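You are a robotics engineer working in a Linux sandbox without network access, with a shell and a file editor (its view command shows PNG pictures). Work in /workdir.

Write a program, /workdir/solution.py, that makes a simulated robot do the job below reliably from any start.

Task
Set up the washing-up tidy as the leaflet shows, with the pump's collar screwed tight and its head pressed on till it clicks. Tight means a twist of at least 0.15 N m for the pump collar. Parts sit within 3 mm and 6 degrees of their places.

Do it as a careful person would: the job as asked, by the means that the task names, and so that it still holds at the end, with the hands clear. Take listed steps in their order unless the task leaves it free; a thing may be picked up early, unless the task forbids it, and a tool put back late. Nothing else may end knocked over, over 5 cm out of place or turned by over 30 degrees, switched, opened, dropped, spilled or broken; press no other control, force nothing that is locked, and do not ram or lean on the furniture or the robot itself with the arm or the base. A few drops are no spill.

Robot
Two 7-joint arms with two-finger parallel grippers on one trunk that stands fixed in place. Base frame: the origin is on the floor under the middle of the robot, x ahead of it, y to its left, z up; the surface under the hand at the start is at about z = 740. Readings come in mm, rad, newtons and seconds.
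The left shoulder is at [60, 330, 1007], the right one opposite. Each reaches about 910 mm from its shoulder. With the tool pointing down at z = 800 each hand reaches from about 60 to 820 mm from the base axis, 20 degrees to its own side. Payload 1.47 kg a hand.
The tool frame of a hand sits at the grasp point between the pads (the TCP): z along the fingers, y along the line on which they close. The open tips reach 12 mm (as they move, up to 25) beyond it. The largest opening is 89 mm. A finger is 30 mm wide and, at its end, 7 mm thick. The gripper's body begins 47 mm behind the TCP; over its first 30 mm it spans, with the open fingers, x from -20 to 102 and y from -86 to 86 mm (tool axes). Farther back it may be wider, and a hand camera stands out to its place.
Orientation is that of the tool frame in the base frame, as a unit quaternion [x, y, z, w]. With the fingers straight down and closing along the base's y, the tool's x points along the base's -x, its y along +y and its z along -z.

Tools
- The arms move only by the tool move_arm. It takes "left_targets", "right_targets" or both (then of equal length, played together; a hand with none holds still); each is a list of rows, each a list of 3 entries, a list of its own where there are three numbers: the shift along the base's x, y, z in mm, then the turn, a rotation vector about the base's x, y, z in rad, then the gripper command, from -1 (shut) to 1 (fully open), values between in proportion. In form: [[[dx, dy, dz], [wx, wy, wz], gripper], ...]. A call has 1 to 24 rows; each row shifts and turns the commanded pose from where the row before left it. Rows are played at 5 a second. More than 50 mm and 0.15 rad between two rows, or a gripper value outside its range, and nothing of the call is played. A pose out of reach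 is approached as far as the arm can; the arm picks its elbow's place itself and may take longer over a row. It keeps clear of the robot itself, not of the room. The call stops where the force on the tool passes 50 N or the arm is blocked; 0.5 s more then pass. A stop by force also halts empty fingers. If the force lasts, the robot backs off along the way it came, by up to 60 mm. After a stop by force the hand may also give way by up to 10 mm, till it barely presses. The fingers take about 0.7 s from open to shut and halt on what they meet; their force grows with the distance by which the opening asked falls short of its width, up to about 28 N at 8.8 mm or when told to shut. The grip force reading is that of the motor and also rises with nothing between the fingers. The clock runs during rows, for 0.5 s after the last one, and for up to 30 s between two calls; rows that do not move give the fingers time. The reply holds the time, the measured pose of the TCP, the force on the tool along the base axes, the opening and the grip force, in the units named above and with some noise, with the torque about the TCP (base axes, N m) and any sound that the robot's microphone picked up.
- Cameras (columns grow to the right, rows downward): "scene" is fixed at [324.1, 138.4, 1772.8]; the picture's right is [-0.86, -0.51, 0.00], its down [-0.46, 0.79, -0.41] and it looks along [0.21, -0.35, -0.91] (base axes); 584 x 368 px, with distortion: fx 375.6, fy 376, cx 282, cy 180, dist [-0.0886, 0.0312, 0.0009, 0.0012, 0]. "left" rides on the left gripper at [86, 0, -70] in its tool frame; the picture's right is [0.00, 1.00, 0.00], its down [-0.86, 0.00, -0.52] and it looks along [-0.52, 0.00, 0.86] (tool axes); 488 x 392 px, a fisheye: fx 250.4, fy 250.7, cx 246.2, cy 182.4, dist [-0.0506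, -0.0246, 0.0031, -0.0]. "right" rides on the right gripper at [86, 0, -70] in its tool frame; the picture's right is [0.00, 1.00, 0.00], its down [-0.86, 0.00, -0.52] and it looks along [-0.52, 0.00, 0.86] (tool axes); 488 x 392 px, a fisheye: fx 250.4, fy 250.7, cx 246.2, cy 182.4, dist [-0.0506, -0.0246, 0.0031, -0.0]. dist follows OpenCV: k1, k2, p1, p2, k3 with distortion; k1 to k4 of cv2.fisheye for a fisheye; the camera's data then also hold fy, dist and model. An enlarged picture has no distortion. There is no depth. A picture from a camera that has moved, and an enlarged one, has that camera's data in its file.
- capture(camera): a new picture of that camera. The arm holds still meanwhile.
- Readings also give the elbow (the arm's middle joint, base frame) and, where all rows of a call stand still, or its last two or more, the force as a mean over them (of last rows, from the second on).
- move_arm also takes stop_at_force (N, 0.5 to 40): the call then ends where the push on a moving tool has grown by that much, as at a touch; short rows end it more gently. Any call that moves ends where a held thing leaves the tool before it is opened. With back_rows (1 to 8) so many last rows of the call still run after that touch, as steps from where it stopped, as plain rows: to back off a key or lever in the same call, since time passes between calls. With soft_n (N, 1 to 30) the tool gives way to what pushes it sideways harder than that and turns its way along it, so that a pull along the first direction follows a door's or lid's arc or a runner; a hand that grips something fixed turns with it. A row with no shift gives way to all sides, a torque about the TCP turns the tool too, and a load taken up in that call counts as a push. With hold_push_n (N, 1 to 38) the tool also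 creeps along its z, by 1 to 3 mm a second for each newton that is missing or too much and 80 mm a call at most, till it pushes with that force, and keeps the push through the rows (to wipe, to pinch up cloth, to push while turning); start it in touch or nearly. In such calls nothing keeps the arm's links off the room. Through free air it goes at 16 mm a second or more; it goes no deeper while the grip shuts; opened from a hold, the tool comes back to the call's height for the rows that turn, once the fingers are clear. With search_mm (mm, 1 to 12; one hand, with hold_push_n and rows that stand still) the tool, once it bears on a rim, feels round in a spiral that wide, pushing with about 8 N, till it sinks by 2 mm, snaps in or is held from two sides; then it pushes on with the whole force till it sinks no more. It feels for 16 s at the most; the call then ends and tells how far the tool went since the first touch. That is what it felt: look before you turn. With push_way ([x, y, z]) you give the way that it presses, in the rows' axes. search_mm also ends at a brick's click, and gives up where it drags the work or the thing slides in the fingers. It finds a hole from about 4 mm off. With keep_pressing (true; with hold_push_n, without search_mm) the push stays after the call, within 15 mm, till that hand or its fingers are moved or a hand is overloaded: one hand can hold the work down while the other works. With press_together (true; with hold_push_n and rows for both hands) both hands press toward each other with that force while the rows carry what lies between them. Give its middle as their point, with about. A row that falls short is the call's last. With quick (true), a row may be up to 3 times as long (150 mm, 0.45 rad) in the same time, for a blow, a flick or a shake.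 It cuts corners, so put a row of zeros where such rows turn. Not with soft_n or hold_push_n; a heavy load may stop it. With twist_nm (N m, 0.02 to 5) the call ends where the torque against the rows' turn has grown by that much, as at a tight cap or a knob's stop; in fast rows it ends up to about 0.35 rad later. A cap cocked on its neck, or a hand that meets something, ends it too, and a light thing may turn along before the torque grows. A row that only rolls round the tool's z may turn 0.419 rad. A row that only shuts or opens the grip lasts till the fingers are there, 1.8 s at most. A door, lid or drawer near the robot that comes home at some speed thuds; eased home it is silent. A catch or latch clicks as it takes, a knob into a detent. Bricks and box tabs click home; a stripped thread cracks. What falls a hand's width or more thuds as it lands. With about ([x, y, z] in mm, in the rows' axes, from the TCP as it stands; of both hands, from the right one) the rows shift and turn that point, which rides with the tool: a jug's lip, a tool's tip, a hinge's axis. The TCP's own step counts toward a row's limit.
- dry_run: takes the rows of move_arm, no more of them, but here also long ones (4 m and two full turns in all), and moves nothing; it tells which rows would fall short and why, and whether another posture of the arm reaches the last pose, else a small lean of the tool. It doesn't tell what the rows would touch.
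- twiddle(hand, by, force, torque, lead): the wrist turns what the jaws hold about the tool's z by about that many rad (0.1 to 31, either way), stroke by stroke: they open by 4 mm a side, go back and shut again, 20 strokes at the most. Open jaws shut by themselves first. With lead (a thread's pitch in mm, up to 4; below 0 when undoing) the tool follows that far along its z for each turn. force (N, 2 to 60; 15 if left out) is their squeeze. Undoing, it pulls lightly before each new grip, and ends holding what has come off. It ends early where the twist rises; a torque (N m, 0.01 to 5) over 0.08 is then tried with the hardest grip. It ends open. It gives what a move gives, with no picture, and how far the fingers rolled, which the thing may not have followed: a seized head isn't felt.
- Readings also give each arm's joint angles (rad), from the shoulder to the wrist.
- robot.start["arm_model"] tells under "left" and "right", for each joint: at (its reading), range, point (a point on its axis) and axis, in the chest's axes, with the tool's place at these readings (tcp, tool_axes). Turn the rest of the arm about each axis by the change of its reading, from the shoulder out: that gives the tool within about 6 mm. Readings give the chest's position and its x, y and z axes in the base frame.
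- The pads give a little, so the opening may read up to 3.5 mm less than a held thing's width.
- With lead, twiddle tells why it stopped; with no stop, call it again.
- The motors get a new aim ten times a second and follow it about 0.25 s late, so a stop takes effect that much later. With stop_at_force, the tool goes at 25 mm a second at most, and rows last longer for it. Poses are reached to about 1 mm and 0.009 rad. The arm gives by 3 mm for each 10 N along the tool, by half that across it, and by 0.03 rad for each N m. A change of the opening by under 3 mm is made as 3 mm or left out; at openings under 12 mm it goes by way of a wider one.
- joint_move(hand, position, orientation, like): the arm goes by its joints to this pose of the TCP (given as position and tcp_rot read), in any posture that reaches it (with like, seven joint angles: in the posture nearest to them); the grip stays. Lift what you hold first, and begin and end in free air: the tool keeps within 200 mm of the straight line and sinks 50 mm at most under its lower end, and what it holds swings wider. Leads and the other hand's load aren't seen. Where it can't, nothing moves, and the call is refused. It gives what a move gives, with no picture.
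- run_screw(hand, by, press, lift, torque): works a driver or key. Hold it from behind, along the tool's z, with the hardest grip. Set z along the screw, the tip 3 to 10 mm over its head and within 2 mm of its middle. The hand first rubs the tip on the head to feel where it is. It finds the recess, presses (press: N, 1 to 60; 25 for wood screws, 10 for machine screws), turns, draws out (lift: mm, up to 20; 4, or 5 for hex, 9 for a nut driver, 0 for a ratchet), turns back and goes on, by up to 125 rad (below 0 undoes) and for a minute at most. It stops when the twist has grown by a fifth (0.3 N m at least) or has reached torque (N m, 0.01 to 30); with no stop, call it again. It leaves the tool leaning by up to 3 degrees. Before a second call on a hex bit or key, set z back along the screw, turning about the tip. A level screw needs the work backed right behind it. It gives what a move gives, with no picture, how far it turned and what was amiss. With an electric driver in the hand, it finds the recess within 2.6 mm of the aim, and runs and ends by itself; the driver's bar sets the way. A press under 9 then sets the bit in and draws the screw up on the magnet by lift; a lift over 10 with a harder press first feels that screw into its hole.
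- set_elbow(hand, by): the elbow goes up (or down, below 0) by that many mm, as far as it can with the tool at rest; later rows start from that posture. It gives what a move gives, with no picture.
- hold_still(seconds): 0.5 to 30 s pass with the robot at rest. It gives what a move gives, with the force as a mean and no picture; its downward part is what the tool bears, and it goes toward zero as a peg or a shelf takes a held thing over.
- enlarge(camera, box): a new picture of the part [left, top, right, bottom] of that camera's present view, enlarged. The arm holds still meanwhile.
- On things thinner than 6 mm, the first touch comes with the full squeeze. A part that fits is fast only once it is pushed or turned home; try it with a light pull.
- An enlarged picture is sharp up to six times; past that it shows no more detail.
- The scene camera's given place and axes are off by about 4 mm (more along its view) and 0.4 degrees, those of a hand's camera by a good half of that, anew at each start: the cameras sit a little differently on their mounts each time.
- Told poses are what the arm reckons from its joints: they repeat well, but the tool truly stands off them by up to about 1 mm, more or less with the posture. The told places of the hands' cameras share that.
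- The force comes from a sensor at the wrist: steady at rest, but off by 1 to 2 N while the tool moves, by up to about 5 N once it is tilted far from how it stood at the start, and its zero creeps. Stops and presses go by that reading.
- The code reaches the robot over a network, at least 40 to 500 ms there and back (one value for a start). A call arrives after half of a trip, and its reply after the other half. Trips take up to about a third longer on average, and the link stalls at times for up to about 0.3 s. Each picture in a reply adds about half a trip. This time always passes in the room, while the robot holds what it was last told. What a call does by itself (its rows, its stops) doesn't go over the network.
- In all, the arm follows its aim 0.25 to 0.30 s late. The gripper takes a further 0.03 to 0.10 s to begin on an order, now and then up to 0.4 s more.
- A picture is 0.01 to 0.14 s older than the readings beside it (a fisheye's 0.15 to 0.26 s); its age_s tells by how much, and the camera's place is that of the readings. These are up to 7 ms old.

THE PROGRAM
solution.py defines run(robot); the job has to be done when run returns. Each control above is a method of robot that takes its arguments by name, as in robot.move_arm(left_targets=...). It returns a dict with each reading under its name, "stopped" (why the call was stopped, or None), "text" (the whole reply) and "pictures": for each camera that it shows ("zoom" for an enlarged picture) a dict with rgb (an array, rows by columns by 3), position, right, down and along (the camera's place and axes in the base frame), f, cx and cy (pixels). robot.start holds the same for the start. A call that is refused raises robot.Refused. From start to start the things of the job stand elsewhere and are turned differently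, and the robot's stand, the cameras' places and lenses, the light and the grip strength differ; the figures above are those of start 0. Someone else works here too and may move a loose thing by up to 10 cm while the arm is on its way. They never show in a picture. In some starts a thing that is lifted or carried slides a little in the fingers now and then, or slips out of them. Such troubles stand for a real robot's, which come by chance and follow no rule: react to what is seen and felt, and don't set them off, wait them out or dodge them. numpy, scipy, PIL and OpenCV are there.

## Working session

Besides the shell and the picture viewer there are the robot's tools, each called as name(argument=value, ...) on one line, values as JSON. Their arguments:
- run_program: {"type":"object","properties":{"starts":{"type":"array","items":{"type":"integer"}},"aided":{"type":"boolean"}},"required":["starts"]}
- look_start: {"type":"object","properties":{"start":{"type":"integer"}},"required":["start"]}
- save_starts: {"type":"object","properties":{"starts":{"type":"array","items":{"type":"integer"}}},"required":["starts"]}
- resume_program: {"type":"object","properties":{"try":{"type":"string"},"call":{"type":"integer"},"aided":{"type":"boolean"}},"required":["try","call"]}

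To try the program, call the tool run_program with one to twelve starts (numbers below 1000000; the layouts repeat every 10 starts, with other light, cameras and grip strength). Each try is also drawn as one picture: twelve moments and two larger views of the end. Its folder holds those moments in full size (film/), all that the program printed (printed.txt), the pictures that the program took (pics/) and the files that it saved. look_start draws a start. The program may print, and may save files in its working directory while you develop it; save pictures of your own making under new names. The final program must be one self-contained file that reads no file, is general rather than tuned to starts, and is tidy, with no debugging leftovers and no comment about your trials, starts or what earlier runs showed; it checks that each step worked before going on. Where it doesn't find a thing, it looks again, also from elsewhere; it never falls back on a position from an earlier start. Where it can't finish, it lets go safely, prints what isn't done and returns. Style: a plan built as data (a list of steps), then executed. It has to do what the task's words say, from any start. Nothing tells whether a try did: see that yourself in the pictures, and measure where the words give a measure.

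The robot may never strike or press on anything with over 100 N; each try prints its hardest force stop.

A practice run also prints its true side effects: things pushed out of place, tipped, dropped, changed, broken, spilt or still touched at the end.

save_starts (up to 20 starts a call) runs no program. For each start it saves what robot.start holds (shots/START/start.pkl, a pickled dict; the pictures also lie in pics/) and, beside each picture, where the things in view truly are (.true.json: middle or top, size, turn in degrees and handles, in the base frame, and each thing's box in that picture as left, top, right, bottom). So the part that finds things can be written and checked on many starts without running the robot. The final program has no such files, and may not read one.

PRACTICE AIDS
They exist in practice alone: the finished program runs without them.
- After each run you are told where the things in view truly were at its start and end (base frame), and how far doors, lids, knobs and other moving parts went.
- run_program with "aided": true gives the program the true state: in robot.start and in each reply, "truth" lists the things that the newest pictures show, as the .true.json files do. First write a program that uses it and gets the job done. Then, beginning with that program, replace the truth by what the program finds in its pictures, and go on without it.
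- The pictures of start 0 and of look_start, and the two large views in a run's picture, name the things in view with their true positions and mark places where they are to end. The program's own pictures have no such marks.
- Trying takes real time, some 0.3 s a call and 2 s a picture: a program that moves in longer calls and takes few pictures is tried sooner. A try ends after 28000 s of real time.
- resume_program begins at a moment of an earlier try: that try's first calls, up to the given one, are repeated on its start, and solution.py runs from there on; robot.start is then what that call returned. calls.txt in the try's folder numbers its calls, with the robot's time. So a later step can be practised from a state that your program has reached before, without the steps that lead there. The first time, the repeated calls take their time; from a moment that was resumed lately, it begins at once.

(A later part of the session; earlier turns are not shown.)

```bash
cd /workdir && sed -n 830,1330p solution.py
```

```text
                             + [offsets.ravel()] + [twist_between(np.eye(4), arm.mount, np.zeros(3)) for arm in arms])
            stiffness, force = np.diag(slack ** -2.0), -gone / slack ** 2
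            for i, guess in enumerate(guesses):
                guess.scores = np.zeros(len(views))
                guess.shares, guess.spans = np.transpose([(match.share, match.span) for match in matches[i]])
                if guess.ground:
                    effects, depths = guess.sunken()
                    stiffness[6 * i:6 * i + 6, 6 * i:6 * i + 6] += effects.T @ effects / 0.3 ** 2
                    force[6 * i:6 * i + 6] += effects.T @ depths / 0.3 ** 2
                for k, view in enumerate(views):
                    if len(matches[i][k].points) < 8:
                        continue
                    gaps, weights, pulls, points = matches[i][k].misses(guess.pose, blur)
                    effects = np.zeros((len(gaps), len(slack)))
                    effects[:, 6 * i:6 * i + 6] = np.hstack([pulls, np.cross(points - guess.middle, pulls)])
                    effects[:, first_view + 3 * k:first_view + 3 * k + 3] = -pulls
                    if calibrate:
                        at, axes = first_mount + 6 * arms.index(view.arm), view.pose[:3, :3]
                        effects[:, at:at + 6] = -np.hstack([pulls @ axes, np.cross(points - view.eye, pulls) @ axes])
                    weighted = effects.T * weights / (2 * blur) ** 2
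                    stiffness, force = stiffness + weighted @ effects, force + weighted @ gaps
                    guess.scores[k] = weights.mean()
            step = 1.2 * np.linalg.solve(stiffness, force)
            for guess, twist in zip(guesses, step[:first_view].reshape(-1, 6)):
                guess.pose = twisted(guess.pose, twist, guess.middle)
            for arm, twist in zip(arms, step[first_mount:].reshape(-1, 6)):
                arm.mount = arm.mount @ pose_of(twist[:3], rot(twist[3:]))
            offsets += step[first_view:first_mount].reshape(-1, 3)
            for view, offset in zip(views, offsets):
                view.pose = shifted(view.told @ view.arm.mount, offset)
    return guesses


def refit(guess, views, others):
    """The best of several fits: from the guess, from its rivals, and from all round the best of these."""
    def better(best, pose, blurs):
        if best.score > CLEAR:
            return best
        other, = fit([replace(guess, pose=pose)], views, others, blurs, count=180)
        return other if other.score > best.score + 0.02 else best

    found, = fit([replace(guess)], views, others, FINE, count=180)
    for pose in [guess.pose, *guess.rivals]:
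        found = better(found, pose, WIDE + FINE)
    for pose in [shifted(found.pose, by * axis) for axis, slack in zip((X, Y, Z), guess.slack) for by in (-2.5, 2.5) if slack > 1]:
        found = better(found, pose, FINE[1:])
    return found


# ---------------------------------------------------------------- searching pictures for a thing

BENCH = np.array([[250, -680], [1050, 680]])    # the corners of the area in which things are sought
BINS = 8                                        # edge directions that are told apart
UNBOUNDED = 5000                                # a depth beyond everything
ASPECTS = spread_ways(128)
CHANCE = np.random.default_rng(1)


def tones_of(rgb):
    """Colours as warmth, greenness and lightness, each on a log scale."""
    red, green, blue = np.moveaxis(np.log(rgb), -1, 0)
    return np.stack([red - blue, green - (red + blue) / 2, green], axis=-1)


@lru_cache(None)
def sketches(mesh):
    """For each aspect of a mesh: 40 edge points, the directions of those edges, and 12 points on its faces."""
    skin, normals = mesh.scatter(150)
    drawn = []
    for aspect in ASPECTS:
        axes = rot(turn_onto(Z, -aspect))
        camera = Pinhole(pose_of(mesh.middle + (400 + mesh.radius) * aspect, axes), 500, (0, 0))
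        points, ways, _ = camera.edge_points(mesh, np.eye(4), 160)
        facing = np.where(camera.hidden(skin, [(mesh, np.eye(4))]), -1, normals @ aspect)
        faces = skin[facing >= min(0.35, facing.max())]
        points, ways, faces = (each[np.linspace(0, len(each) - 1, count).astype(int)]
                               for each, count in ((points, 40), (ways, 40), (faces, 12)))
        drawn.append(np.vstack([points, points + ways, faces]))
    return np.array(drawn, np.float32)


class Relief:
    """The height of whatever is known to stand on the bench: of what can bear a thing, and of what is only in the way."""
    CELL = 3.0

    def __init__(self, things):
        self.heights, self.roofs = np.full((2, *(np.ptp(BENCH, axis=0) / self.CELL).astype(int)), TABLE, np.float32)
        for thing in things:
            points = carry(thing.pose, thing.skin)
            np.maximum.at(self.heights if thing.bears else self.roofs, self.cells(points), np.float32(points[:, 2]))
        self.heights, self.roofs = (cv2.erode(cv2.dilate(each, np.ones((3, 3))), np.ones((5, 5))) for each in (self.heights, self.roofs))

    def cells(self, points):
        cells = np.clip(((points[..., :2] - BENCH[0]) / self.CELL).astype(int), 0, np.array(self.heights.shape) - 1)
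        return cells[..., 0], cells[..., 1]

    def ground(self, points):
        """The height of the bench or the board under these points."""
        return np.minimum(self.heights[self.cells(points)], TABLE + 10)

    def admits(self, thing, poses):
        """Which poses leave the thing in front of what is only in the way."""
        points = carry(poses, thing.balls[::6, :3])
        return (points[..., 2] > self.roofs[self.cells(points)] - 8).all(axis=-1)

    def settle(self, thing, poses):
        """The poses raised or lowered till the thing touches what is under it."""
        points = carry(poses, thing.feet)
        return shifted(poses, np.outer((self.heights[self.cells(points)] - points[..., 2]).max(axis=1), Z))


class Evidence:
    """What one view tells of a thing: where edges run, where its colour shows, and how far the sight is free."""

    def __init__(self, view, thing, others):
        self.view, self.thing, self.maps = view, thing, {}
        self.scale = float(view.f * max(-view.pose[2, 2], 0.4) / (view.eye[2] - TABLE - 20))
        self.free, self.distances = self.free_depths(others), self.edge_distances(others)
        off = (tones_of((view.rgb + 3) / view.arm.white) - tones_of(thing.colour)) / (0.18, 0.06, 0.5)
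        self.tint = cv2.dilate(np.float32(1 / (1 + ((off ** 2).sum(axis=2) / 3) ** 2)), self.disc(1))

    def disc(self, radius):
        return cv2.getStructuringElement(cv2.MORPH_ELLIPSE, (2 * round(radius * self.scale) + 1,) * 2)

    def nearest_depths(self, clouds, radius):
        """For each pixel, the depth of the nearest of these points, each taken as a disc of that radius."""
        depths = np.full(self.view.size[::-1], UNBOUNDED, np.float32)
        for pixels, depth in map(self.view.project, clouds):
            shown = self.view.inside(pixels, 0) & (depth > 1)
            np.minimum.at(depths, tuple(pixels[shown].astype(int).T[::-1]), depth[shown])
        return cv2.erode(depths, self.disc(radius))

    def free_depths(self, others):
        """How far each pixel sees past the robot and the other things."""
        free = self.nearest_depths([carry(other.pose, other.skin) for other in others], 2.5) + 15
        for (column, row), depth, radius in zip(*self.view.project(self.view.balls[:, :3]), self.view.balls[:, 3]):
            if depth > radius + 5:
                cv2.circle(free, (int(column), int(row)), int((radius + 1) * self.view.f / depth), 0, -1)
        return np.pad(free[3:-3, 3:-3], 3)

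    def edge_distances(self, others):
        """For each direction, how far each pixel is from an edge that runs about that way and isn't another thing's."""
        outlines = [carry(other.pose, self.view.edge_points(other.mesh, other.pose, int(8 * other.mesh.radius))[0]) for other in others]
        edges, across = self.view.edge_map
        edges = edges & (self.nearest_depths(outlines, 3) == UNBOUNDED)
        return np.array([cv2.distanceTransform(np.uint8(~edges | (np.abs(np.cos(across - way)) > 0.36)), cv2.DIST_L2, 3)
                         for way in np.arange(BINS) * np.pi / BINS])

    def spots(self, pixels):
        """Flat indices into the picture."""
        column, row = (np.clip(pixels[..., i], 0, self.view.size[i] - 1).astype(np.int32) for i in (0, 1))
        return row * self.view.size[0] + column

    def appeal(self, points):
        """How much the picture looks like the thing round each point, and whether it shows the point."""
        reach = self.thing.mesh.radius * self.scale
        crossed = [cv2.blur(np.float32(edges < 2 * self.scale), (int(2 * reach) | 1,) * 2) for edges in self.distances]
        busy = np.max([np.minimum(crossed[i], crossed[i - BINS // 2]) for i in range(BINS // 2)], axis=0)
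        tinted = cv2.blur(self.tint, (int(0.6 * reach) | 1,) * 2)
        pixels, depth = self.view.project(points)
        spots = self.spots(pixels)
        shown = self.free.take(spots) > depth
        return shown * (np.minimum(busy * self.thing.mesh.radius, 2) * tinted).take(spots), shown

    def tally(self, poses, blur):
        """For each pose, sums over its sketch: edge points met, edge points shown, face points in its colour, face points shown."""
        view, mesh = self.view, self.thing.mesh
        local = (inv(view.pose) @ poses).astype(np.float32)
        middles = carry(local, mesh.middle[None])[:, 0]
        live = view.inside(middles[:, :2] / np.maximum(middles[:, 2:], 1) * view.f + view.centre, -mesh.radius * self.scale / 2)
        aspect = (np.einsum('ni,nij->nj', -middles[live], local[live, :3, :3]) @ ASPECTS.T).argmax(axis=1)
        points = carry(local[live], sketches(mesh)[aspect])
        pixels = points[..., :2] / np.maximum(points[..., 2:], 1) * np.float32(view.f) + view.centre.astype(np.float32)
        spots = self.spots(pixels)
        shown = self.free.take(spots) > points[..., 2]
        bins = np.rint(heading(pixels[:, 40:80] - pixels[:, :40]) * (BINS / np.pi)).astype(np.int32) % BINS
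        met = self.nearness(blur).take(bins * self.free.size + spots[:, :40]) / 100
        sums = np.zeros((4, len(poses)))
        sums[:, live] = [part.mean(axis=1) for part in (met * shown[:, :40], shown[:, :40],
                                                        self.tint.take(spots[:, 80:]) * shown[:, 80:], shown[:, 80:])]
        return sums * min(self.scale, 1)

    def nearness(self, blur):
        """For each direction and pixel: how near an edge is, less what mere clutter would give, in hundredths."""
        if blur not in self.maps:
            near = 100 * np.exp(-0.5 * np.minimum(self.distances / float(max(blur * self.scale, 1.2)), 5) ** 2)
            self.maps[blur] = np.int8([each - 0.6 * cv2.blur(each, (int(14 * blur * self.scale) | 1,) * 2) for each in near])
        return self.maps[blur]


class Search:
    """Seeks a thing that lies still among other things, in some views."""

    def __init__(self, thing, views, others):
        self.thing, self.views, self.bodies = thing, views, [(other.mesh, other.pose) for other in others]
        self.evidence = [Evidence(view, thing, others) for view in views]
        self.relief = Relief(other for other in others if other not in thing.stack)

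    def rate(self, poses, blur):
        """How well the pictures bear out each pose by its edges, and by its colour."""
        met, edges, tinted, faces = sum(each.tally(poses, blur) for each in self.evidence)
        return met / (edges + 0.35), tinted / (faces + 0.02)

    def merits(self, poses, blur):
        edges, colour = self.rate(poses, blur)
        return edges * (0.15 + colour) * self.relief.admits(self.thing, poses)

    def scatter(self, rest, area, count):
        """Poses like `rest`, some of them leaning, strewn over those spots of an area that look promising."""
        spots = np.column_stack([CHANCE.uniform(*area, (6 * count, 2)), np.zeros(6 * count)])
        spots[:, 2] = self.relief.heights[self.relief.cells(spots)]
        appeal, shown = np.sum([each.appeal(spots + carry(rest, self.thing.mesh.middle)) for each in self.evidence], axis=0)
        odds = (appeal / (shown + 0.5)) ** 2 + 1e-9
        leaning = CHANCE.random((count, 1)) < (0.3 if self.thing.pinches else 0)
        axes = rot(CHANCE.normal(size=(count, 3)) * (0.4, 0.4, 0) * leaning) @ rot(np.outer(CHANCE.uniform(*self.thing.headings, count), Z))
        return pose_of(CHANCE.choice(spots, count, p=odds / odds.sum()), axes) @ rest

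    def climb(self, poses, litter=14):
        """Improves the best of many poses by trial; gives (merit, pose) pairs."""
        thing, middle, radius = self.thing, self.thing.mesh.middle, self.thing.mesh.radius
        blur, broods = max(4.5, 0.09 * radius), poses[:, None]
        for keep in np.geomspace(len(poses) / 40, 20, 6).astype(int):
            broods = self.relief.settle(thing, broods.reshape(-1, 4, 4)).reshape(broods.shape)
            merits = self.merits(broods.reshape(-1, 4, 4), blur).reshape(broods.shape[:2])
            best = np.argsort(-merits.max(axis=1))[:keep]
            parents, merits = broods[best, merits.argmax(axis=1)[best]], merits.max(axis=1)[best]
            blur = max(0.75 * blur, 1.5)
            steps = CHANCE.normal(size=(keep, litter, 6)) * blur * CHANCE.uniform(0.2, 1.3, (keep, litter, 1))
            steps[:, 0] = 0
            turns = rot(steps[..., 3:].reshape(-1, 3) * (1 if thing.pinches else Z) / radius).reshape(keep, litter, 3, 3)
            broods = pose_of(carry(parents, middle[None]) + steps[..., :3], turns @ parents[:, None, :3, :3]) @ pose_of(-middle)
        return list(zip(merits, parents))

    def candidates(self, area, homes=(), count=12000):
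        """The likeliest poses in an area or among those of the homes, the best first."""
        found = [max(zip(1.6 * self.merits(poses, 2.0), poses), key=itemgetter(0)) for poses in homes]
        for rest in self.thing.rests:
            for merit, pose in self.climb(self.scatter(rest, area, count)):
                spot = carry(pose, self.thing.mesh.middle)[:2]
                if length(spot - np.clip(spot, *area)) < 30:
                    found.append((merit, pose))
        found.sort(key=itemgetter(0), reverse=True)
        distinct, alike = [], 0.04 * self.thing.mesh.radius + 1.2
        for merit, pose in found:
            if merit > max(0.5 * found[0][0], 0.05) and all(self.thing.apart(pose, other) > alike for other in distinct):
                distinct.append(pose)
        return distinct

    def refine(self, pose):
        """Fits the thing from this pose; it is taken to lie level on what is under it unless the pictures speak against that."""
        thing = self.thing
        free = Guess(thing, pose, LOOSE, ground=self.relief.ground) if thing.pinches else Guess(thing, pose, 2 * LEVEL)
        fit([free], self.views, self.bodies, WIDE + FINE)
        ups = (np.array(thing.rests)[:, None] @ spins(thing.sides))[..., 2, :3].reshape(-1, 3) @ free.pose[:3, :3].T
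        up = ups[np.argmax(ups[:, 2])]
        if angle_between(up, Z) > 16 * DEG:
            return free
        flat = twisted(free.pose, np.hstack([np.zeros(3), turn_onto(up, Z)]), free.middle)
        settled = self.relief.settle(thing, flat[None])[0]
        level = Guess(thing, settled, GROUNDED) if abs(settled[2, 3] - flat[2, 3]) < 4 else Guess(thing, flat, LEVEL)
        fit([level], self.views, self.bodies, WIDE[-1:] + FINE)
        return level if level.score > 0.88 * free.score else free

    def convinces(self, guess):
        """Whether a fit has the thing's edges and colour, in a place where it can be."""
        doubted = self.thing.wiry and (guess.scores < SURE)[guess.shares > 0.5].any()
        return (guess.score > SURE and not doubted and self.relief.admits(self.thing, guess.pose)
                and self.rate(guess.pose[None], 2.0)[1][0] > 0.3)

    def best(self, poses):
        """The best fit from any of these poses, an upright one being preferred; None if none is convincing."""
        guesses = [self.refine(pose) for pose in poses]
        best = max(filter(self.convinces, guesses), key=lambda guess: guess.gain * (1 + 0.15 * guess.pose[2, 2]), default=None)
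        best = best and refit(best, self.views, self.bodies)
        return best


# ---------------------------------------------------------------- keeping clear, and choosing paths and grips

FAR = 40.0                                  # gaps wider than this are all alike
BENCH_FRONT = 270.0                         # nothing stands nearer to the robot than this
HOVER = 9.0                                 # a part is lined up this high over the rim of its seat
FUNNEL = np.array([(0, 0, 20, 20), (0, 0, 55, 45), (0, 0, 130, 80)])    # balls that fill the space a hand needs over a part
LEAVE = 4.0                                 # a part may be let go this high over the board
DETOUR = 6.0                                # the cost of setting a part down to take it anew


class Room:
    """What an arm has to keep clear of: the bench, its walls, the things on it and the other arm."""

    def __init__(self, things, other_arm, floor, walls):
        self.floor, self.walls = floor, walls
        self.points = np.vstack([carry(thing.pose, thing.skin) for thing in things] + [np.zeros((1, 3))])
        self.top = self.points[:, 2].max()
        self.tree, self.coarse_tree = (cKDTree(self.points[::step], 32, False, balanced_tree=False) for step in (1, 6))
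        self.other_arm = other_arm[other_arm[:, 3] > 5]
        self.other_tree = cKDTree(self.other_arm[:, :3])

    def clearance(self, balls):
        """The narrowest gap that each set of balls leaves."""
        centres, radii = balls[..., :3], balls[..., 3]
        gaps = np.minimum(centres[..., 2] - np.where(centres[..., 0] > BENCH_FRONT, self.floor, TABLE) - radii, FAR)
        for radius in np.unique(radii[:1]):
            low = (radii == radius) & (centres[..., 2] < self.top + radius + FAR)
            tree, reach = (self.coarse_tree, FAR) if radius > 12 else (self.tree, 12)
            gaps[low] = np.minimum(gaps[low], tree.query(centres[low], eps=0.05, distance_upper_bound=radius + reach)[0] - radius)
        big = radii > 5
        to_walls = np.minimum(self.walls[0] - centres[big][:, 0], centres[big][:, 1] - self.walls[1]) - radii[big]
        gaps[big] = np.minimum(gaps[big], np.minimum(to_walls, self.to_other_arm(balls[big]) - 15))
        return gaps.min(axis=-1)

    def to_other_arm(self, balls):
        apart, nearest = self.other_tree.query(balls[..., :3])
        return apart - self.other_arm[nearest, 3] - balls[..., 3]

    def in_sight(self, eyes, points):
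        """For each eye, the share of the points that it sees."""
        rays = eyes[:, None] - points
        steps = points[:, None] + unit(rays)[:, :, None] * np.arange(10, 200, 6)[:, None]
        blocked = (self.tree.query(steps, distance_upper_bound=4)[0] < 4).any(axis=2)
        return 1 - (blocked | [screened(eye, points, self.other_arm) for eye in eyes]).mean(axis=1)

    def rise(self, thing, pose):
        """How far the thing has to be lifted to come free of its neighbours."""
        heights = np.arange(25, 150, 10)
        gaps = self.clearance(moved_balls(shifted(pose, np.outer(heights, Z)), thing.balls))
        return heights[np.argmax(np.minimum(gaps, 8) - heights / 40)]


def strides(a, b):
    """How far apart postures are, in steps of about 2 cm of the arm's sweep."""
    return np.abs(a - b) @ [36, 36, 24, 24, 14, 14, 7]


def waypoints(arm, ends, count):
    """Postures through which a route may lead: drawn back from its ends, or strewn between them and the parked one."""
    seeds = ends.repeat(count, axis=0)
    tools = backed(arm.tools(seeds), CHANCE.uniform(-10, 80, len(seeds)))
    drawn, valid = arm.solve(shifted(tools, CHANCE.normal(60 * Z, (25, 25, 40), (len(seeds), 3))), seeds)
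    strewn = CHANCE.dirichlet((0.6, 0.6, 0.6), 4 * count) @ [*ends, np.append(PARKED[:6], ends[:, 6].mean())]
    strewn = np.clip(strewn + CHANCE.normal(0, (0.2, 0.25, 0, 0.2, 0.3, 0.25, 0.3), strewn.shape), LOWEST, HIGHEST)
    return np.vstack([drawn[valid], strewn[strain(strewn) < 4]])


def find_route(arm, room, goal, count=14):
    """Postures that lead the arm to `goal` through free air, or None; more waypoints are drawn where a few don't do."""
    ends = np.array([arm.joints, goal])
    end_gaps = room.clearance(arm.balls(ends))

    def crowding(postures):
        """For each posture, the cost of passing there; near the ends it need not be much freer than they are."""
        gaps, far = room.clearance(arm.balls(postures)), strides(postures[:, None], ends)
        wanted, least = (np.minimum((end_gaps + gain * far).min(axis=1), most) for gain, most in ((3, 30), (0.8, 14)))
        return np.where(gaps < np.maximum(least - 3, min(1, end_gaps[0] - 1)), np.inf, np.maximum(wanted - gaps, 0) ** 2 / 300)

    if crowding(np.linspace(*ends, int(strides(*ends)) + 3)).sum() < 1:
        return [goal]
    stops = waypoints(arm, ends, count)
    stops = np.vstack([ends, stops[crowding(stops) < 0.3]])
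    lengths, tight = strides(stops[:, None], stops), np.maximum(30 - room.clearance(arm.balls(stops)), 0)
    costs, walked, route = 1 + lengths / 60 * (1 + (tight[:, None] + tight) / 4), set(), None
    for _ in range(5 * count):
        before, path = dijkstra(costs, indices=1, return_predecessors=True)[1], [0]
        while path[-1] != 1 and before[0] >= 0:
            path.append(before[path[-1]])
        legs = [leg for leg in itertools.pairwise(path) if leg not in walked]
        for a, b in legs:
            costs[a, b] = costs[b, a] = costs[a, b] + crowding(np.linspace(stops[a], stops[b], int(lengths[a, b]) + 3)).sum()
        walked.update(legs)
        total = sum(costs[leg] for leg in itertools.pairwise(path))
        if 0 < total < (route[0] if route else np.inf):
            route = total, list(stops[path[1:]])
        if not legs:
            break
    return route[1] if route else find_route(arm, room, goal, 3 * count) if count < 40 and end_gaps[1] > 1 else None


def over_bench(tools, widths):
    """Which of these tool poses point down or level, and keep the hand off the bench."""
    fit = tools[:, 2, 2] < 0.1
    for width in np.unique(widths):
        which, balls = fit & (widths == width), hand_balls(round(width))
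        fit[which] = (tools[which, 2, :3] @ balls[:, :3].T - balls[:, 3]).min(axis=1) + tools[which, 2, 3] > TABLE + 1
    return fit


def rate_grips(arm, room, poses, grips, rise):
    """The cost of reaching in to each grip at each pose and of rising from there; inf where it can't be done."""
    tools = poses @ grips['tool']
    costs, fit = np.full(len(tools), np.inf), over_bench(tools, grips['width'])
    for width in np.unique(grips['width'][fit]):
        wide, shut, live = hand_balls(gap_for(width)), hand_balls(round(width)), fit & (grips['width'] == width)
        at, away, above = tools[live], withdrawn(tools[live], grips['stand_off'][live]), shifted(tools[live], rise * Z)
        joints, valid = arm.solve(at)
        ends = [arm.solve(end, joints) for end in (away, above)]
        for end_joints, end_valid in ends:
            valid &= end_valid & (np.abs(end_joints - joints).max(axis=1) < 0.9)
        gaps = np.where(valid, FAR, -FAR)
        sweeps = [(wide, at), (shut, at), (wide, (2 * at + away) / 3), (wide, (at + 2 * away) / 3), (wide, away),
                  (shut, (2 * at + above) / 3), (shut, (at + 2 * above) / 3), (shut, above)]
        for balls, stations in sweeps:
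            free = gaps > 0.8
            gaps[free] = np.minimum(gaps[free], room.clearance(moved_balls(stations[free], balls)))
        for posture in (joints, ends[0][0]) if (gaps > 0.8).any() else ():
            free = gaps > 0.8
            gaps[free] = np.minimum(gaps[free], room.clearance(arm.limb_balls(posture[free])))
        awkward = np.max([strain(posture) for posture in (joints, ends[0][0], ends[1][0])], axis=0)
        lean = angle_between(at[:, :3, 2], -Z) / (35 * DEG)
        costs[live] = np.where(gaps > 0.8, lean ** 2 + awkward + (np.maximum(7 - gaps, 0) / 3.5) ** 2, np.inf)
    return costs


def best_turns(arm, room, poses, sides, grips, rise):
    """For each pose and grip: the least cost over a thing's equal sides, and the pose, so turned, that has it."""
    variants = np.broadcast_to(np.array(poses)[:, None, None] @ spins(sides), (len(poses), len(grips), sides, 4, 4))
    each = np.broadcast_to(grips[None, :, None], variants.shape[:3])
    costs = rate_grips(arm, room, variants.reshape(-1, 4, 4), each.ravel(), rise).reshape(variants.shape[:3])
    return costs.min(axis=2), np.take_along_axis(variants, costs.argmin(axis=2)[..., None, None, None], axis=2)[:, :, 0]


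def rate_pose(pose, sides, rise, arm, room, grips):
    """For each grip: the cost of taking or leaving a thing in a pose, and that pose, turned so that the grip suits."""
    (costs,), (poses,) = best_turns(arm, room, [pose], sides, grips, rise)
    return costs, poses


def rate_seating(seat, arm, room, grips):
    costs, ends = rate_pose(seat.pose, seat.part.sides, seat.depth + HOVER + 15, arm, room, grips)
    lean = angle_between(grips['tool'][:, :3, 2], -Z) / (35 * DEG)
    return costs + seat.from_above * lean ** 2 + seat.push * np.maximum(grips['flaw'] - 2, 0), ends


def stopovers(room, thing, board):
    """For each way of resting that is nearly as upright as the thing is now, or more so: poses just over free spots of the board."""
    spots = carry(board.pose, [(x, y, 10 + LEAVE) for x in range(-230, 231, 20) for y in range(-90, 91, 20)])
    taken = room.points[room.points[:, 2] > spots[0, 2], :2]
    freedom = np.minimum(cKDTree(taken).query(spots[:, :2])[0], 110) - length(spots - thing.middle) / 20
    best = spots[np.argmax(freedom)]
    second = spots[np.argmax(np.where(length(spots - best) > 200, freedom, -np.inf))]
    for rest in [rest for rest in thing.rests if thing.pose[2, 2] - 0.75 < rest[2, 2] < thing.pose[2, 2] + 1.5] or thing.rests:
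        turns = spins(8 if abs(rest[2, 2]) < 0.9 else max(8 // thing.sides, 1)) @ turned(0.3 * thing.stopovers * Z)
        yield np.concatenate([pose_of(spot) @ turns @ rest for spot in (best, second)])


@dataclass
class Move:
    """How to take a thing and where to put it."""
    cost: float = np.inf
    arm: Arm = None
    grip: np.void = None
    start: np.ndarray = None    # the thing's pose now, turned so that the grip suits
    end: np.ndarray = None
    kind: str = None            # 'seat', 'set down' or 'drag'


def ways_to_take(rooms, thing, grips, sides):
    """For each arm that can take the thing, or holds it: its room, its grips, their costs and the poses that suit them."""
    holder = next((arm for arm in rooms if arm.held is thing), None)
    if holder:
        grip = thing.grip(inv(holder.hold), holder.grip['width'], holder.grip['flaw'])
        yield holder, rooms[holder], grip, np.zeros(1), thing.pose[None]
        return
    for arm, room in rooms.items():
        costs, starts = rate_pose(thing.pose, sides, room.rise(thing, thing.pose), arm, room, grips)
        costs = costs + grips['flaw'] + thing.doubt(grips)
        best = np.argsort(costs)[:np.isfinite(costs).sum()]
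        if len(best):
            yield arm, room, grips[best], costs[best], starts[best]


def better_move(best, takes, rate, extra, kind):
    """The cheapest of `best` and the moves that begin with one of the takes and end as `rate` tells, at an extra cost."""
    for arm, room, grips, costs, starts in takes:
        for first in range(0, len(grips), 30):
            if extra + costs[first] < best.cost:
                ends = zip(*rate(arm, room, grips[first:first + 30]))
                moves = [Move(extra + costs[i] + more, arm, grips[i], starts[i], end, kind) for i, (more, end) in enumerate(ends, first)]
                best = min([best] + moves, key=attrgetter('cost'))
    return best


def onward_costs(rooms, seat, places):
    """For places with one way of resting: the cost of seating the part from there; a guess where that takes a further stopover."""
    thing, onward, places = seat.part, 55 + 20 * (1 - places[:, 2, 2]), shifted(places, -(LEAVE + 1) * Z)
    grips = thing.grips[over_bench(places[0] @ thing.grips['tool'], thing.grips['width'])]
    grips = grips[np.argsort(grips['flaw'] + 3 * grips['tool'][:, 2, 2])[:max(400 // thing.sides, 24)]]
    for arm, room in rooms.items():
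        costs = rate_seating(seat, arm, room, grips)[0] + grips['flaw']
        best = np.argsort(costs)[:24]
        onward = np.minimum(onward, (best_turns(arm, room, places, thing.sides, grips[best], 25)[0] + costs[best]).min(axis=1))
    return onward


def plan_move(rooms, seat, board):
    """The best move of a part to its seat, or else to a stopover from where it gets there."""
    thing = seat.part
    takes = list(ways_to_take(rooms, thing, thing.grips, thing.sides))
    best = better_move(Move(), takes, partial(rate_seating, seat), 0, 'seat')
    if takes and best.cost > DETOUR + 4:
        options = [option for places in stopovers(takes[0][1], thing, board) for option in zip(onward_costs(rooms, seat, places), places)]
        for onward, place in sorted(options, key=itemgetter(0)):
```

```bash
cd /workdir && sed -n 1330,1770p solution.py
```

```text
        for onward, place in sorted(options, key=itemgetter(0)):
            best = better_move(best, takes, partial(rate_pose, place, thing.sides, 25), DETOUR + onward, 'set down')
    return best


def rate_dragging(thing, shift, arm, room, grips):
    costs = [rate_grips(arm, room, shifted(thing.pose, share * shift), grips, 25) for share in (1 / 3, 2 / 3, 1)]
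    return np.max(costs, axis=0), [shifted(thing.pose, shift)] * len(grips)


def touches(thing, count=1500):
    """Tool poses, drawn by chance, in which the shut finger tips rest on a thing's top; the nearer its middle, the better."""
    skin = carry(thing.pose, thing.skin)
    flaws = 0.6 * length(skin - skin.mean(axis=0)) - skin[:, 2]
    spots = CHANCE.choice(np.flatnonzero(flaws < flaws.min() + 10), count)
    leans, rolls = CHANCE.normal(0, 30 * DEG, (count, 3)) * (1, 1, 0), CHANCE.uniform(0, 2 * np.pi, (count, 1)) * Z
    tools = pose_of(skin[spots]) @ turned(leans) @ turned(rolls) @ turned(np.pi * X)
    tools = inv(thing.pose) @ tools @ pose_of(np.clip(10 * tools[:, 2, :3], -1, 1) * (14, 6, tip_length(0)))
    return np.concatenate([thing.grip(tool, 0, flaw) for tool, flaw in zip(tools, (flaws[spots] - flaws.min()) / 2)
                           if thing.gap_to(tool, 0) > -2.5])


def plan_drag(rooms, thing):
    """The best way to draw a thing out of a tight spot, with the shut finger tips pressed on its top."""
    takes, room, best = list(ways_to_take(rooms, thing, touches(thing), 1)), next(iter(rooms.values())), Move()
    top = np.append(thing.middle[:2], carry(thing.pose, thing.feet)[:, 2].max())
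    shifts = np.vstack([np.multiply(reach, fan(X, Z, 16)) for reach in (30, 60, 100)])
    crowding = sum(FAR - room.clearance(moved_balls(pose_of(top + shifts), ball[None])) for ball in FUNNEL) / 4
    for cost, shift in sorted(zip(crowding + length(shifts) / 40, shifts), key=itemgetter(0)):
        gaps = room.clearance(moved_balls(shifted(thing.pose, np.linspace(0, shift, 14) + 7 * Z), thing.balls))
        if gaps.min() > min(gaps[0], 2) - 1.5:
            best = better_move(best, takes, partial(rate_dragging, thing, shift), cost, 'drag')
    return best


def plan_view(arm, room, screens, points, unlike, distances, steepness):
    """Postures, the best first, from which the arm's camera sees the points well, from another side than the eyes in `unlike`."""
    middle = points.mean(axis=0)
    ways = np.array([rot(turn * Z) @ rot(-slope * DEG * Y) @ X for slope in (28, 42, 56, 70, 82) for turn in np.arange(16) * np.pi / 8])
    eyes = np.vstack([middle + distance * ways for distance in distances])
    aims = unit(middle - eyes)
    level = unit(np.cross(aims, Z))
    cameras = pose_of(eyes, np.stack([level, np.cross(aims, level), aims], axis=2))[:, None] @ spins(8) @ turned(-10 * DEG * X)
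    joints, valid = arm.solve(cameras.reshape(-1, 4, 4) @ inv(CAMERA))
    joints, eyes, valid = np.vstack([joints, arm.joints]), np.vstack([eyes, (arm.tool @ CAMERA)[:3, 3]]), np.append(valid, True)
    merits = 8 * (1 - screens.in_sight(eyes, points)) + length(eyes - middle) / 200 + (unit(eyes - middle)[:, 2] - steepness) ** 2 * 12
    thinness = np.linalg.inv(np.cov(points.T) + 4 * np.eye(3))
    face_on = np.sqrt((unit(eyes - middle) @ thinness * unit(eyes - middle)).sum(axis=1) / np.linalg.eigvalsh(thinness)[-1])
    merits += (np.maximum(0.45 - face_on, 0) / 0.15) ** 2
    for eye in unlike:
        merits += (np.maximum(60 * DEG - angle_between(eyes - middle, eye - middle), 0) / (22 * DEG)) ** 2
    seen = carry(inv(arm.tool @ CAMERA), points)
    valid[-1] = (angle_between(seen, unit((0, -0.3, 1))) < 30 * DEG).all()
    costs = np.append(merits[:-1].repeat(8) + 0.8, merits[-1]) + strain(joints) + np.abs(joints - arm.joints).max(axis=1) / 4
    best = [i for i in np.argsort(np.where(valid, costs, np.inf))[:150] if valid[i]]
    balls = arm.balls(joints[best])
    costs = (costs[best] + (np.maximum(FAR - room.clearance(balls), 0) / 6) ** 2
             + (np.maximum(120 - room.to_other_arm(balls).min(axis=1), 0) / 40) ** 2)
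    return [joints[best[i]] for i in np.argsort(costs)[:4] if costs[i] < 30]


# ---------------------------------------------------------------- moving and looking

UNSEEN = TABLE + 235                # till the bench has been looked over, things are taken to stand this high
WALLS = np.array([420, -595])       # the bench's back and side wall, from the tray's middle


class Setback(Exception):
    """Something didn't go as meant; the step is taken up anew."""


class Refusal(Setback):
    """The robot refused a call."""


class Rig:
    """The robot with its arms, and what is known of the things on the bench."""

    def __init__(self, robot):
        self.robot, self.things = robot, make_things()
        self.seats = make_seats(self.things)
        self.arms = [Arm(hand, robot.start) for hand in ('left', 'right')]
        self.floor = UNSEEN     # the hands stay above this
        self.settled = True
        self.clicks = 0         # how many have been heard

    @contextmanager
    def keeping_above(self, floor):
        self.floor = floor
        try:
            yield
        finally:
            self.floor = TABLE if self.things.leaflet.pose is not None else UNSEEN

    def other(self, arm):
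        return self.arms[arm is self.arms[0]]

    def placed(self, *but):
        """The things whose poses are known, but for these."""
        return [thing for thing in vars(self.things).values() if thing.pose is not None and thing not in but]

    def seats_of(self, thing):
        """Those seats and holders of a thing whose places are known."""
        return [seat for seat in vars(self.seats).values() if seat.part is thing and {seat.base, seat.frame} <= set(self.placed())]

    def homes(self, thing):
        """For each of them, the poses in which it may be there."""
        return [seat.likely_poses for seat in self.seats_of(thing)]

    def room(self, arm, *but, parked=False):
        """The arm's surroundings without its load and the things named, if need be with the other arm taken as parked."""
        other = self.other(arm)
        balls = other.balls((PARKED if parked else other.joints)[None])[0]
        return Room(self.placed(arm.held, *but), balls, self.floor, self.walls(arm))

    def walls(self, arm):
        """Where the walls are; till the tray shows that, the arm goes no farther out than it has to."""
        if self.things.tray.pose is not None:
            return WALLS + self.things.tray.pose[:2, 3]
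        limbs = arm.limb_balls(arm.joints[None])[0]
        return 950, min(-520, (limbs[:, 1] - limbs[:, 3]).min() - FAR)

    def call(self, control, **arguments):
        """Runs a control that gives readings, and tells why it was stopped, if it was."""
        try:
            reply = getattr(self.robot, control)(**arguments)
        except self.robot.Refused as refusal:
            raise Refusal(f'{control} was refused: {refusal}') from refusal
        self.settled = control == 'hold_still'
        self.clicks += any(word in reply['text'].partition('heard:')[2] for word in ('snap', 'click'))
        for arm in self.arms:
            arm.read(reply)
        for arm in self.arms:
            if arm.held and arm.opening < 2:
                thing, arm.held = arm.held, None
                thing.lose()
                raise Setback(f'the {thing.name} slipped out of the fingers')
        return reply['stopped']

    def play(self, arm, rows, **options):
        """Plays (shift, turn) rows with the gripper as it is told to be."""
        rows = [[list(map(float, shift)), list(map(float, turn)), arm.order] for shift, turn in rows]
        for first in range(0, len(rows), 24):
            stopped = self.call('move_arm', **{f'{arm.hand}_targets': rows[first:first + 24]}, **options)
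            if stopped:
                return stopped
        return None

    def slide(self, arm, target, step=20.0, **options):
        """Moves the tool along a straight line, by `step` mm a row."""
        twist = twist_between(arm.tool, target, np.zeros(3))
        count = int(max(length(twist[:3]) / step, length(twist[3:]) / 0.08)) + 1
        return self.play(arm, [(twist[:3] / count, twist[3:] / count)] * count, **options)

    def open_to(self, arm, opening):
        arm.held, arm.order = None, float(np.clip(opening / 44 - 1, -1, 1))
        self.play(arm, [(np.zeros(3), np.zeros(3))])

    def take_posture(self, arm, joints, tool=None, halvings=2):
        tool = arm.tools(joints[None])[0] if tool is None else tool
        try:
            stopped = self.call('joint_move', hand=arm.hand, position=tool[:3, 3].tolist(), like=joints.tolist(),
                                orientation=Rotation.from_matrix(tool[:3, :3]).as_quat().tolist())
        except Refusal:
            if not halvings:
                raise
            self.take_posture(arm, (arm.joints + joints) / 2, halvings=halvings - 1)
            return self.take_posture(arm, joints, tool, halvings - 1)
        if stopped:
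            raise Setback(f'the {arm.hand} arm was stopped on its way: {stopped}')

    def follow(self, arm, route, tool=None):
        for joints in route[:-1]:
            self.take_posture(arm, joints)
        self.take_posture(arm, route[-1], tool)

    def park(self, arm):
        if np.abs(arm.joints - PARKED)[:6].max() > 0.1:
            route = find_route(arm, self.room(arm), np.append(PARKED[:6], np.clip(arm.joints[6], -2.5, 2.5)))
            if route is None:
                raise Setback(f'the {arm.hand} arm has no free way back')
            self.follow(arm, route)

    def travel(self, arm, tool, work):
        """Brings the tool through free air to a pose from which it can slide on to the pose `work`."""
        at_work, _ = arm.solve(work[None])
        (joints,), _ = arm.solve(tool[None], at_work)
        if self.room(arm).to_other_arm(arm.balls(np.vstack([at_work, np.linspace(arm.joints, joints, 12)]))).min() < 60:
            self.park(self.other(arm))
        route = find_route(arm, self.room(arm), joints)
        if route is None:
            self.park(self.other(arm))
            route = find_route(arm, self.room(arm), joints)
        if route is None:
            raise Setback(f'the {arm.hand} arm has no free way there')
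        self.follow(arm, route, tool)

    def snap(self, arm, points):
        """An enlarged picture of these points from where the camera is, or None if it doesn't face them."""
        lens, local = arm.lens, carry(inv(arm.tool @ CAMERA), points)
        angle = angle_between(local, Z)
        bent = angle * (1 + sum(k * angle ** (2 * i + 2) for i, k in enumerate(lens['dist'])))
        pixels = unit(local[:, :2]) * (lens['f'] * bent)[:, None] + (lens['cx'], lens['cy'])
        centre, half = (pixels.min(axis=0) + pixels.max(axis=0)) / 2, np.clip(np.ptp(pixels, axis=0).max() / 2, 30, 150)
        size = np.array(lens['rgb'].shape[1::-1])
        if (centre < 0).any() or (centre > size).any():
            return None
        centre = np.clip(centre, half + 1, size - half - 1)
        if not self.settled:
            self.call('hold_still', seconds=0.5)
        reply = self.robot.enlarge(camera=arm.hand, box=[int(v) for v in (*(centre - half), *(centre + half))])
        balls = np.vstack([each.balls(each.joints[None], loaded=False)[0] for each in self.arms])
        return View(reply['pictures']['zoom'], arm, balls)

    def watch(self, arm, points, unlike=(), but=(), distances=(270, 370, 470), steepness=0.72):
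        """Brings the camera to where it sees the points well, and tells whether it got there."""
        room = self.room(arm)
        for joints in plan_view(arm, room, self.room(arm, *but), points, unlike, distances, steepness):
            if np.array_equal(joints, arm.joints):
                return True
            route = find_route(arm, room, joints)
            if route:
                self.follow(arm, route)
                return True
        return False


# ---------------------------------------------------------------- finding and measuring the things

TALLEST = TABLE + 170                           # no part stands higher
AREA = np.array([(-270, -560), (370, 500)])     # where parts may lie, from the tray's middle
NEARBY = 190                                    # a lost part is first sought this far round its last place
TILES = [(-70, -280), (220, -280), (220, 0), (-70, 0), (-70, 290), (220, 290)]


def corners(thing, margin, pose=None):
    """The corners of the box round a thing."""
    box = zip(thing.mesh.points.min(axis=0) - margin, thing.mesh.points.max(axis=0) + margin)
    return carry(thing.pose if pose is None else pose, list(itertools.product(*box)))


def landmarks(thing, pose=None):
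    return carry(thing.pose if pose is None else pose, thing.balls[5::10, :3])


def patch(centre, half):
    """Points spread over a square of the bench."""
    return np.array([(centre[0] + a, centre[1] + b, TABLE + 20) for a, b in itertools.product((-half, 0, half), repeat=2)])


def nearer_arm(rig, point):
    return min(rig.arms, key=lambda arm: abs(arm.pivots[0, 1] - point[1]))


def two_views(rig, points, frame, but, worker=None):
    """Pictures of `frame` by both cameras, from different sides; a worker's camera stays where it is."""
    if worker is None:
        worker = nearer_arm(rig, points.mean(axis=0))
        if length((rig.other(worker).tool[:3, 3] - points.mean(axis=0))[:2]) < 150:
            rig.park(rig.other(worker))
        rig.watch(worker, points, but=but)
    rig.watch(rig.other(worker), points, [(worker.tool @ CAMERA)[:3, 3]], but)
    views = [view for view in (rig.snap(rig.other(worker), frame), rig.snap(worker, frame)) if view]
    if not views:
        raise Setback('neither camera faces the work')
    return views


def identify(rig, thing, pose, worker=None):
    """Takes a close look at where a thing is thought to lie; gives its best fit there or near by, if any is convincing."""
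    views = two_views(rig, landmarks(thing, pose), corners(thing, 22, pose), thing.stack, worker)
    search = Search(thing, views, rig.placed(*thing.stack))
    rivals = search.candidates(carry(pose, thing.mesh.middle)[:2] + [[-30], [30]], rig.homes(thing), 2400)
    return search.best([pose] + rivals[:4])


def confirm(rig, thing, worker=None):
    """Sees that a thing still lies about where it did, and takes its pose anew."""
    guess = identify(rig, thing, thing.pose, worker)
    if guess is None:
        thing.lose()
        raise Setback(f'the {thing.name} is not where it was')
    thing.move_to(guess.pose)


def single_out(rig, thing, poses):
    """Looks closely at up to three of these places, till one shows the thing plainly; it takes the best pose seen."""
    guesses = []
    for _ in range(3):
        if poses and not any(guess.score > PLAIN for guess in guesses):
            guesses += filter(None, [identify(rig, thing, poses[0])])
            poses = [pose for pose in poses if length(carry(pose - poses[0], thing.mesh.middle)) > 25]
    if guesses:
        thing.move_to(max(guesses, key=attrgetter('score')).pose)


def look_over(rig, centre, earlier):
    """Pictures a square of the bench from above, from another side than the earlier pictures of it."""
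    arm = nearer_arm(rig, centre)
    if abs(rig.other(arm).tool[1, 3] - centre[1]) < 330:
        rig.park(rig.other(arm))
    rig.watch(arm, patch(centre, 80), [view.eye for view in earlier], [rig.things.tray], (400, 470), 0.95)
    return [view for view in [rig.snap(arm, patch(centre, 165))] if view]


def whereabouts(thing, middle, reach):
    """The corners of the area in which a thing may lie: clear of the walls, and within reach of its last place."""
    area = middle + AREA + thing.mesh.radius * np.array([(0, 1), (-1, 0)])
    return area if thing.last is None else np.clip(carry(thing.last, thing.mesh.middle)[:2] + [[-reach], [reach]], *area)


def seek(rig, things):
    """Looks for lost things: first round where they last were, then all over the bench, then from other sides."""
    middle = (rig.things.tray.last if rig.things.tray.pose is None else rig.things.tray.pose)[:2, 3]
    nearby = [tuple(carry(thing.last, thing.mesh.middle)[:2]) for thing in things if thing.last is not None]
    tiles, pictures = [tuple(middle + tile) for tile in TILES], {}
    for arm in rig.arms:
        rig.park(arm)
    with rig.keeping_above(TALLEST):
        for centres, reach in [(2 * nearby, NEARBY)] + 3 * [(tiles, np.inf)]:
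            for centre in centres:
                pictures[centre] = pictures.get(centre, []) + look_over(rig, centre, pictures.get(centre, []))
            views = sum(pictures.values(), [])
            if centres is tiles:
                measure(rig, [Guess(thing, thing.pose, GROUNDED) for thing in (rig.things.board, rig.things.leaflet)], views)
            for thing in (thing for thing in things if thing.pose is None and views):
                poses = Search(thing, views, rig.placed(*thing.stack)).candidates(whereabouts(thing, middle, reach), rig.homes(thing))
                holders = [seat.pose for seat in rig.seats_of(thing) if seat.base is rig.things.board and thing.last is None]
                single_out(rig, thing, holders + poses)
            if all(thing.pose is not None for thing in things):
                return


def trace(rig, seat):
    """Looks for a lost part in its seat, wherever that is by now; one that is covered by others is taken to be there."""
    if seat.base.pose is not None:
        with suppress(Setback):
            confirm(rig, seat.base)
    need(rig, seat.base, seat.frame)
    if seat.part.riders:
        seat.part.move_to(seat.pose)
    else:
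        single_out(rig, seat.part, [seat.pose])


def need(rig, *things):
    """Makes sure that the poses of these things are known."""
    for thing in things:
        for seat in vars(rig.seats).values():
            if thing.pose is None and seat.part is thing and thing in seat.base.riders:
                trace(rig, seat)
        if thing.pose is None:
            seek(rig, [thing])
        if thing.pose is None:
            raise Setback(f'the {thing.name} is not to be found')


def overview(rig):
    """Finds the board, the tray and the leaflet in wide pictures from high up."""
    fixtures, views = (rig.things.board, rig.things.tray, rig.things.leaflet), []
    for _ in range(3):
        for arm in rig.arms:
            centre = (640, 0.35 * arm.pivots[0, 1])
            rig.park(rig.other(arm))
            rig.watch(arm, patch(centre, 100), [view.eye for view in views if view.arm is arm], (), (520, 600), 0.9)
            views += [view for view in [rig.snap(arm, patch(centre, 330))] if view]
            arm.white = np.median([view.rgb[::4, ::4] for view in views if view.arm is arm], axis=(0, 1, 2))
        for thing in (thing for thing in fixtures if thing.pose is None):
            search = Search(thing, views, rig.placed())
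            guess = search.best(search.candidates(BENCH, count=30000)[:4])
            thing.pose = guess and search.relief.settle(thing, levelled(guess.pose, thing.mesh.middle)[None])[0]
        if all(thing.pose is not None for thing in fixtures):
            return
    raise Setback('the board, the tray and the leaflet are not all in sight')


def calibrate(rig):
    """Finds how the cameras sit on their mounts, from pictures of the tray from six sides."""
    tray, views = rig.things.tray, []
    for _, arm in itertools.product(range(3), rig.arms):
        rig.park(rig.other(arm))
        rig.watch(arm, landmarks(tray), [view.eye for view in views if view.arm is arm], [tray], (280, 340))
        views += [view for view in [rig.snap(arm, corners(tray, 12))] if view]
    guess, = fit([Guess(tray, tray.pose, GROUNDED * [1, 1, 0.25, 1, 1, 1])], views, [], WIDE + FINE, True, 500)
    if guess.score < SURE:
        tray.lose()
        raise Setback('the tray is not where it seemed to be')
    tray.pose = guess.pose


def survey(rig):
    things = rig.things
    with rig.keeping_above(UNSEEN):
        overview(rig)
    with rig.keeping_above(TALLEST):
        calibrate(rig)
    seek(rig, [things.barrel, things.rail, things.flask, things.cradle, things.brush, things.dish, things.head, things.collar])


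def measure(rig, guesses, views):
    """Fits the guesses to the views together. Things that fit take their new poses; the others are given back."""
    others = [(thing.mesh, thing.pose) for thing in rig.placed(*(guess.thing for guess in guesses))]
    for guess in guesses:
        guess.pose = refit(guess, views, others + [other.body for other in guesses if other is not guess]).pose
    fit(guesses, views, others, FINE[1:])
    for guess in reversed(guesses):
        if guess.score > KEPT:
            guess.thing.move_to(guess.pose)
    for arm in rig.arms:
        if arm.held:
            arm.hold = inv(arm.tool) @ arm.held.pose
    return [guess.thing for guess in guesses if guess.score <= KEPT]


def guess_hold(arm):
    """A guess at the pose of what is held, which may have slid or swung between the pads."""
    twists = [np.hstack([-sag * Z, side * swing * DEG * arm.tool[:3, 1]])
              for swing, sag in ((7, 0), (7, 8), (18, 0), (18, 8), (36, 0), (36, 8), (60, 0), (85, 0)) for side in (-1, 1)]
    return Guess(arm.held, arm.held.pose, LOOSE, [twisted(arm.held.pose, twist, arm.tool[:3, 3]) for twist in twists])


def guess_lean(thing):
    """A guess at the pose of a thing that was stood up and may have tipped."""
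    return Guess(thing, thing.pose, LOOSE, [thing.pose @ turned(5 * DEG * axis) for axis in (X, Y, -X, -Y)])


def guess_upright(thing):
    return Guess(thing, levelled(thing.pose, thing.mesh.middle), LEVEL)


def seat_views(rig, seat, worker=None):
    """Two pictures of a part and the rim of its seat."""
    rim = carry(seat.pose, list(itertools.product((-25, 25), (-25, 25), (seat.depth - 15, seat.depth))))
    points = np.vstack([landmarks(seat.part)[::2], rim[1::2] + 8 * Z])
    return two_views(rig, points, np.vstack([corners(seat.part, 10), rim]), seat.part.stack, worker)


def inspect(rig, seat, worker=None):
    """Measures a part against its seat and tells whether it sits there."""
    part, base = seat.part, seat.base
    views = seat_views(rig, seat, worker)
```

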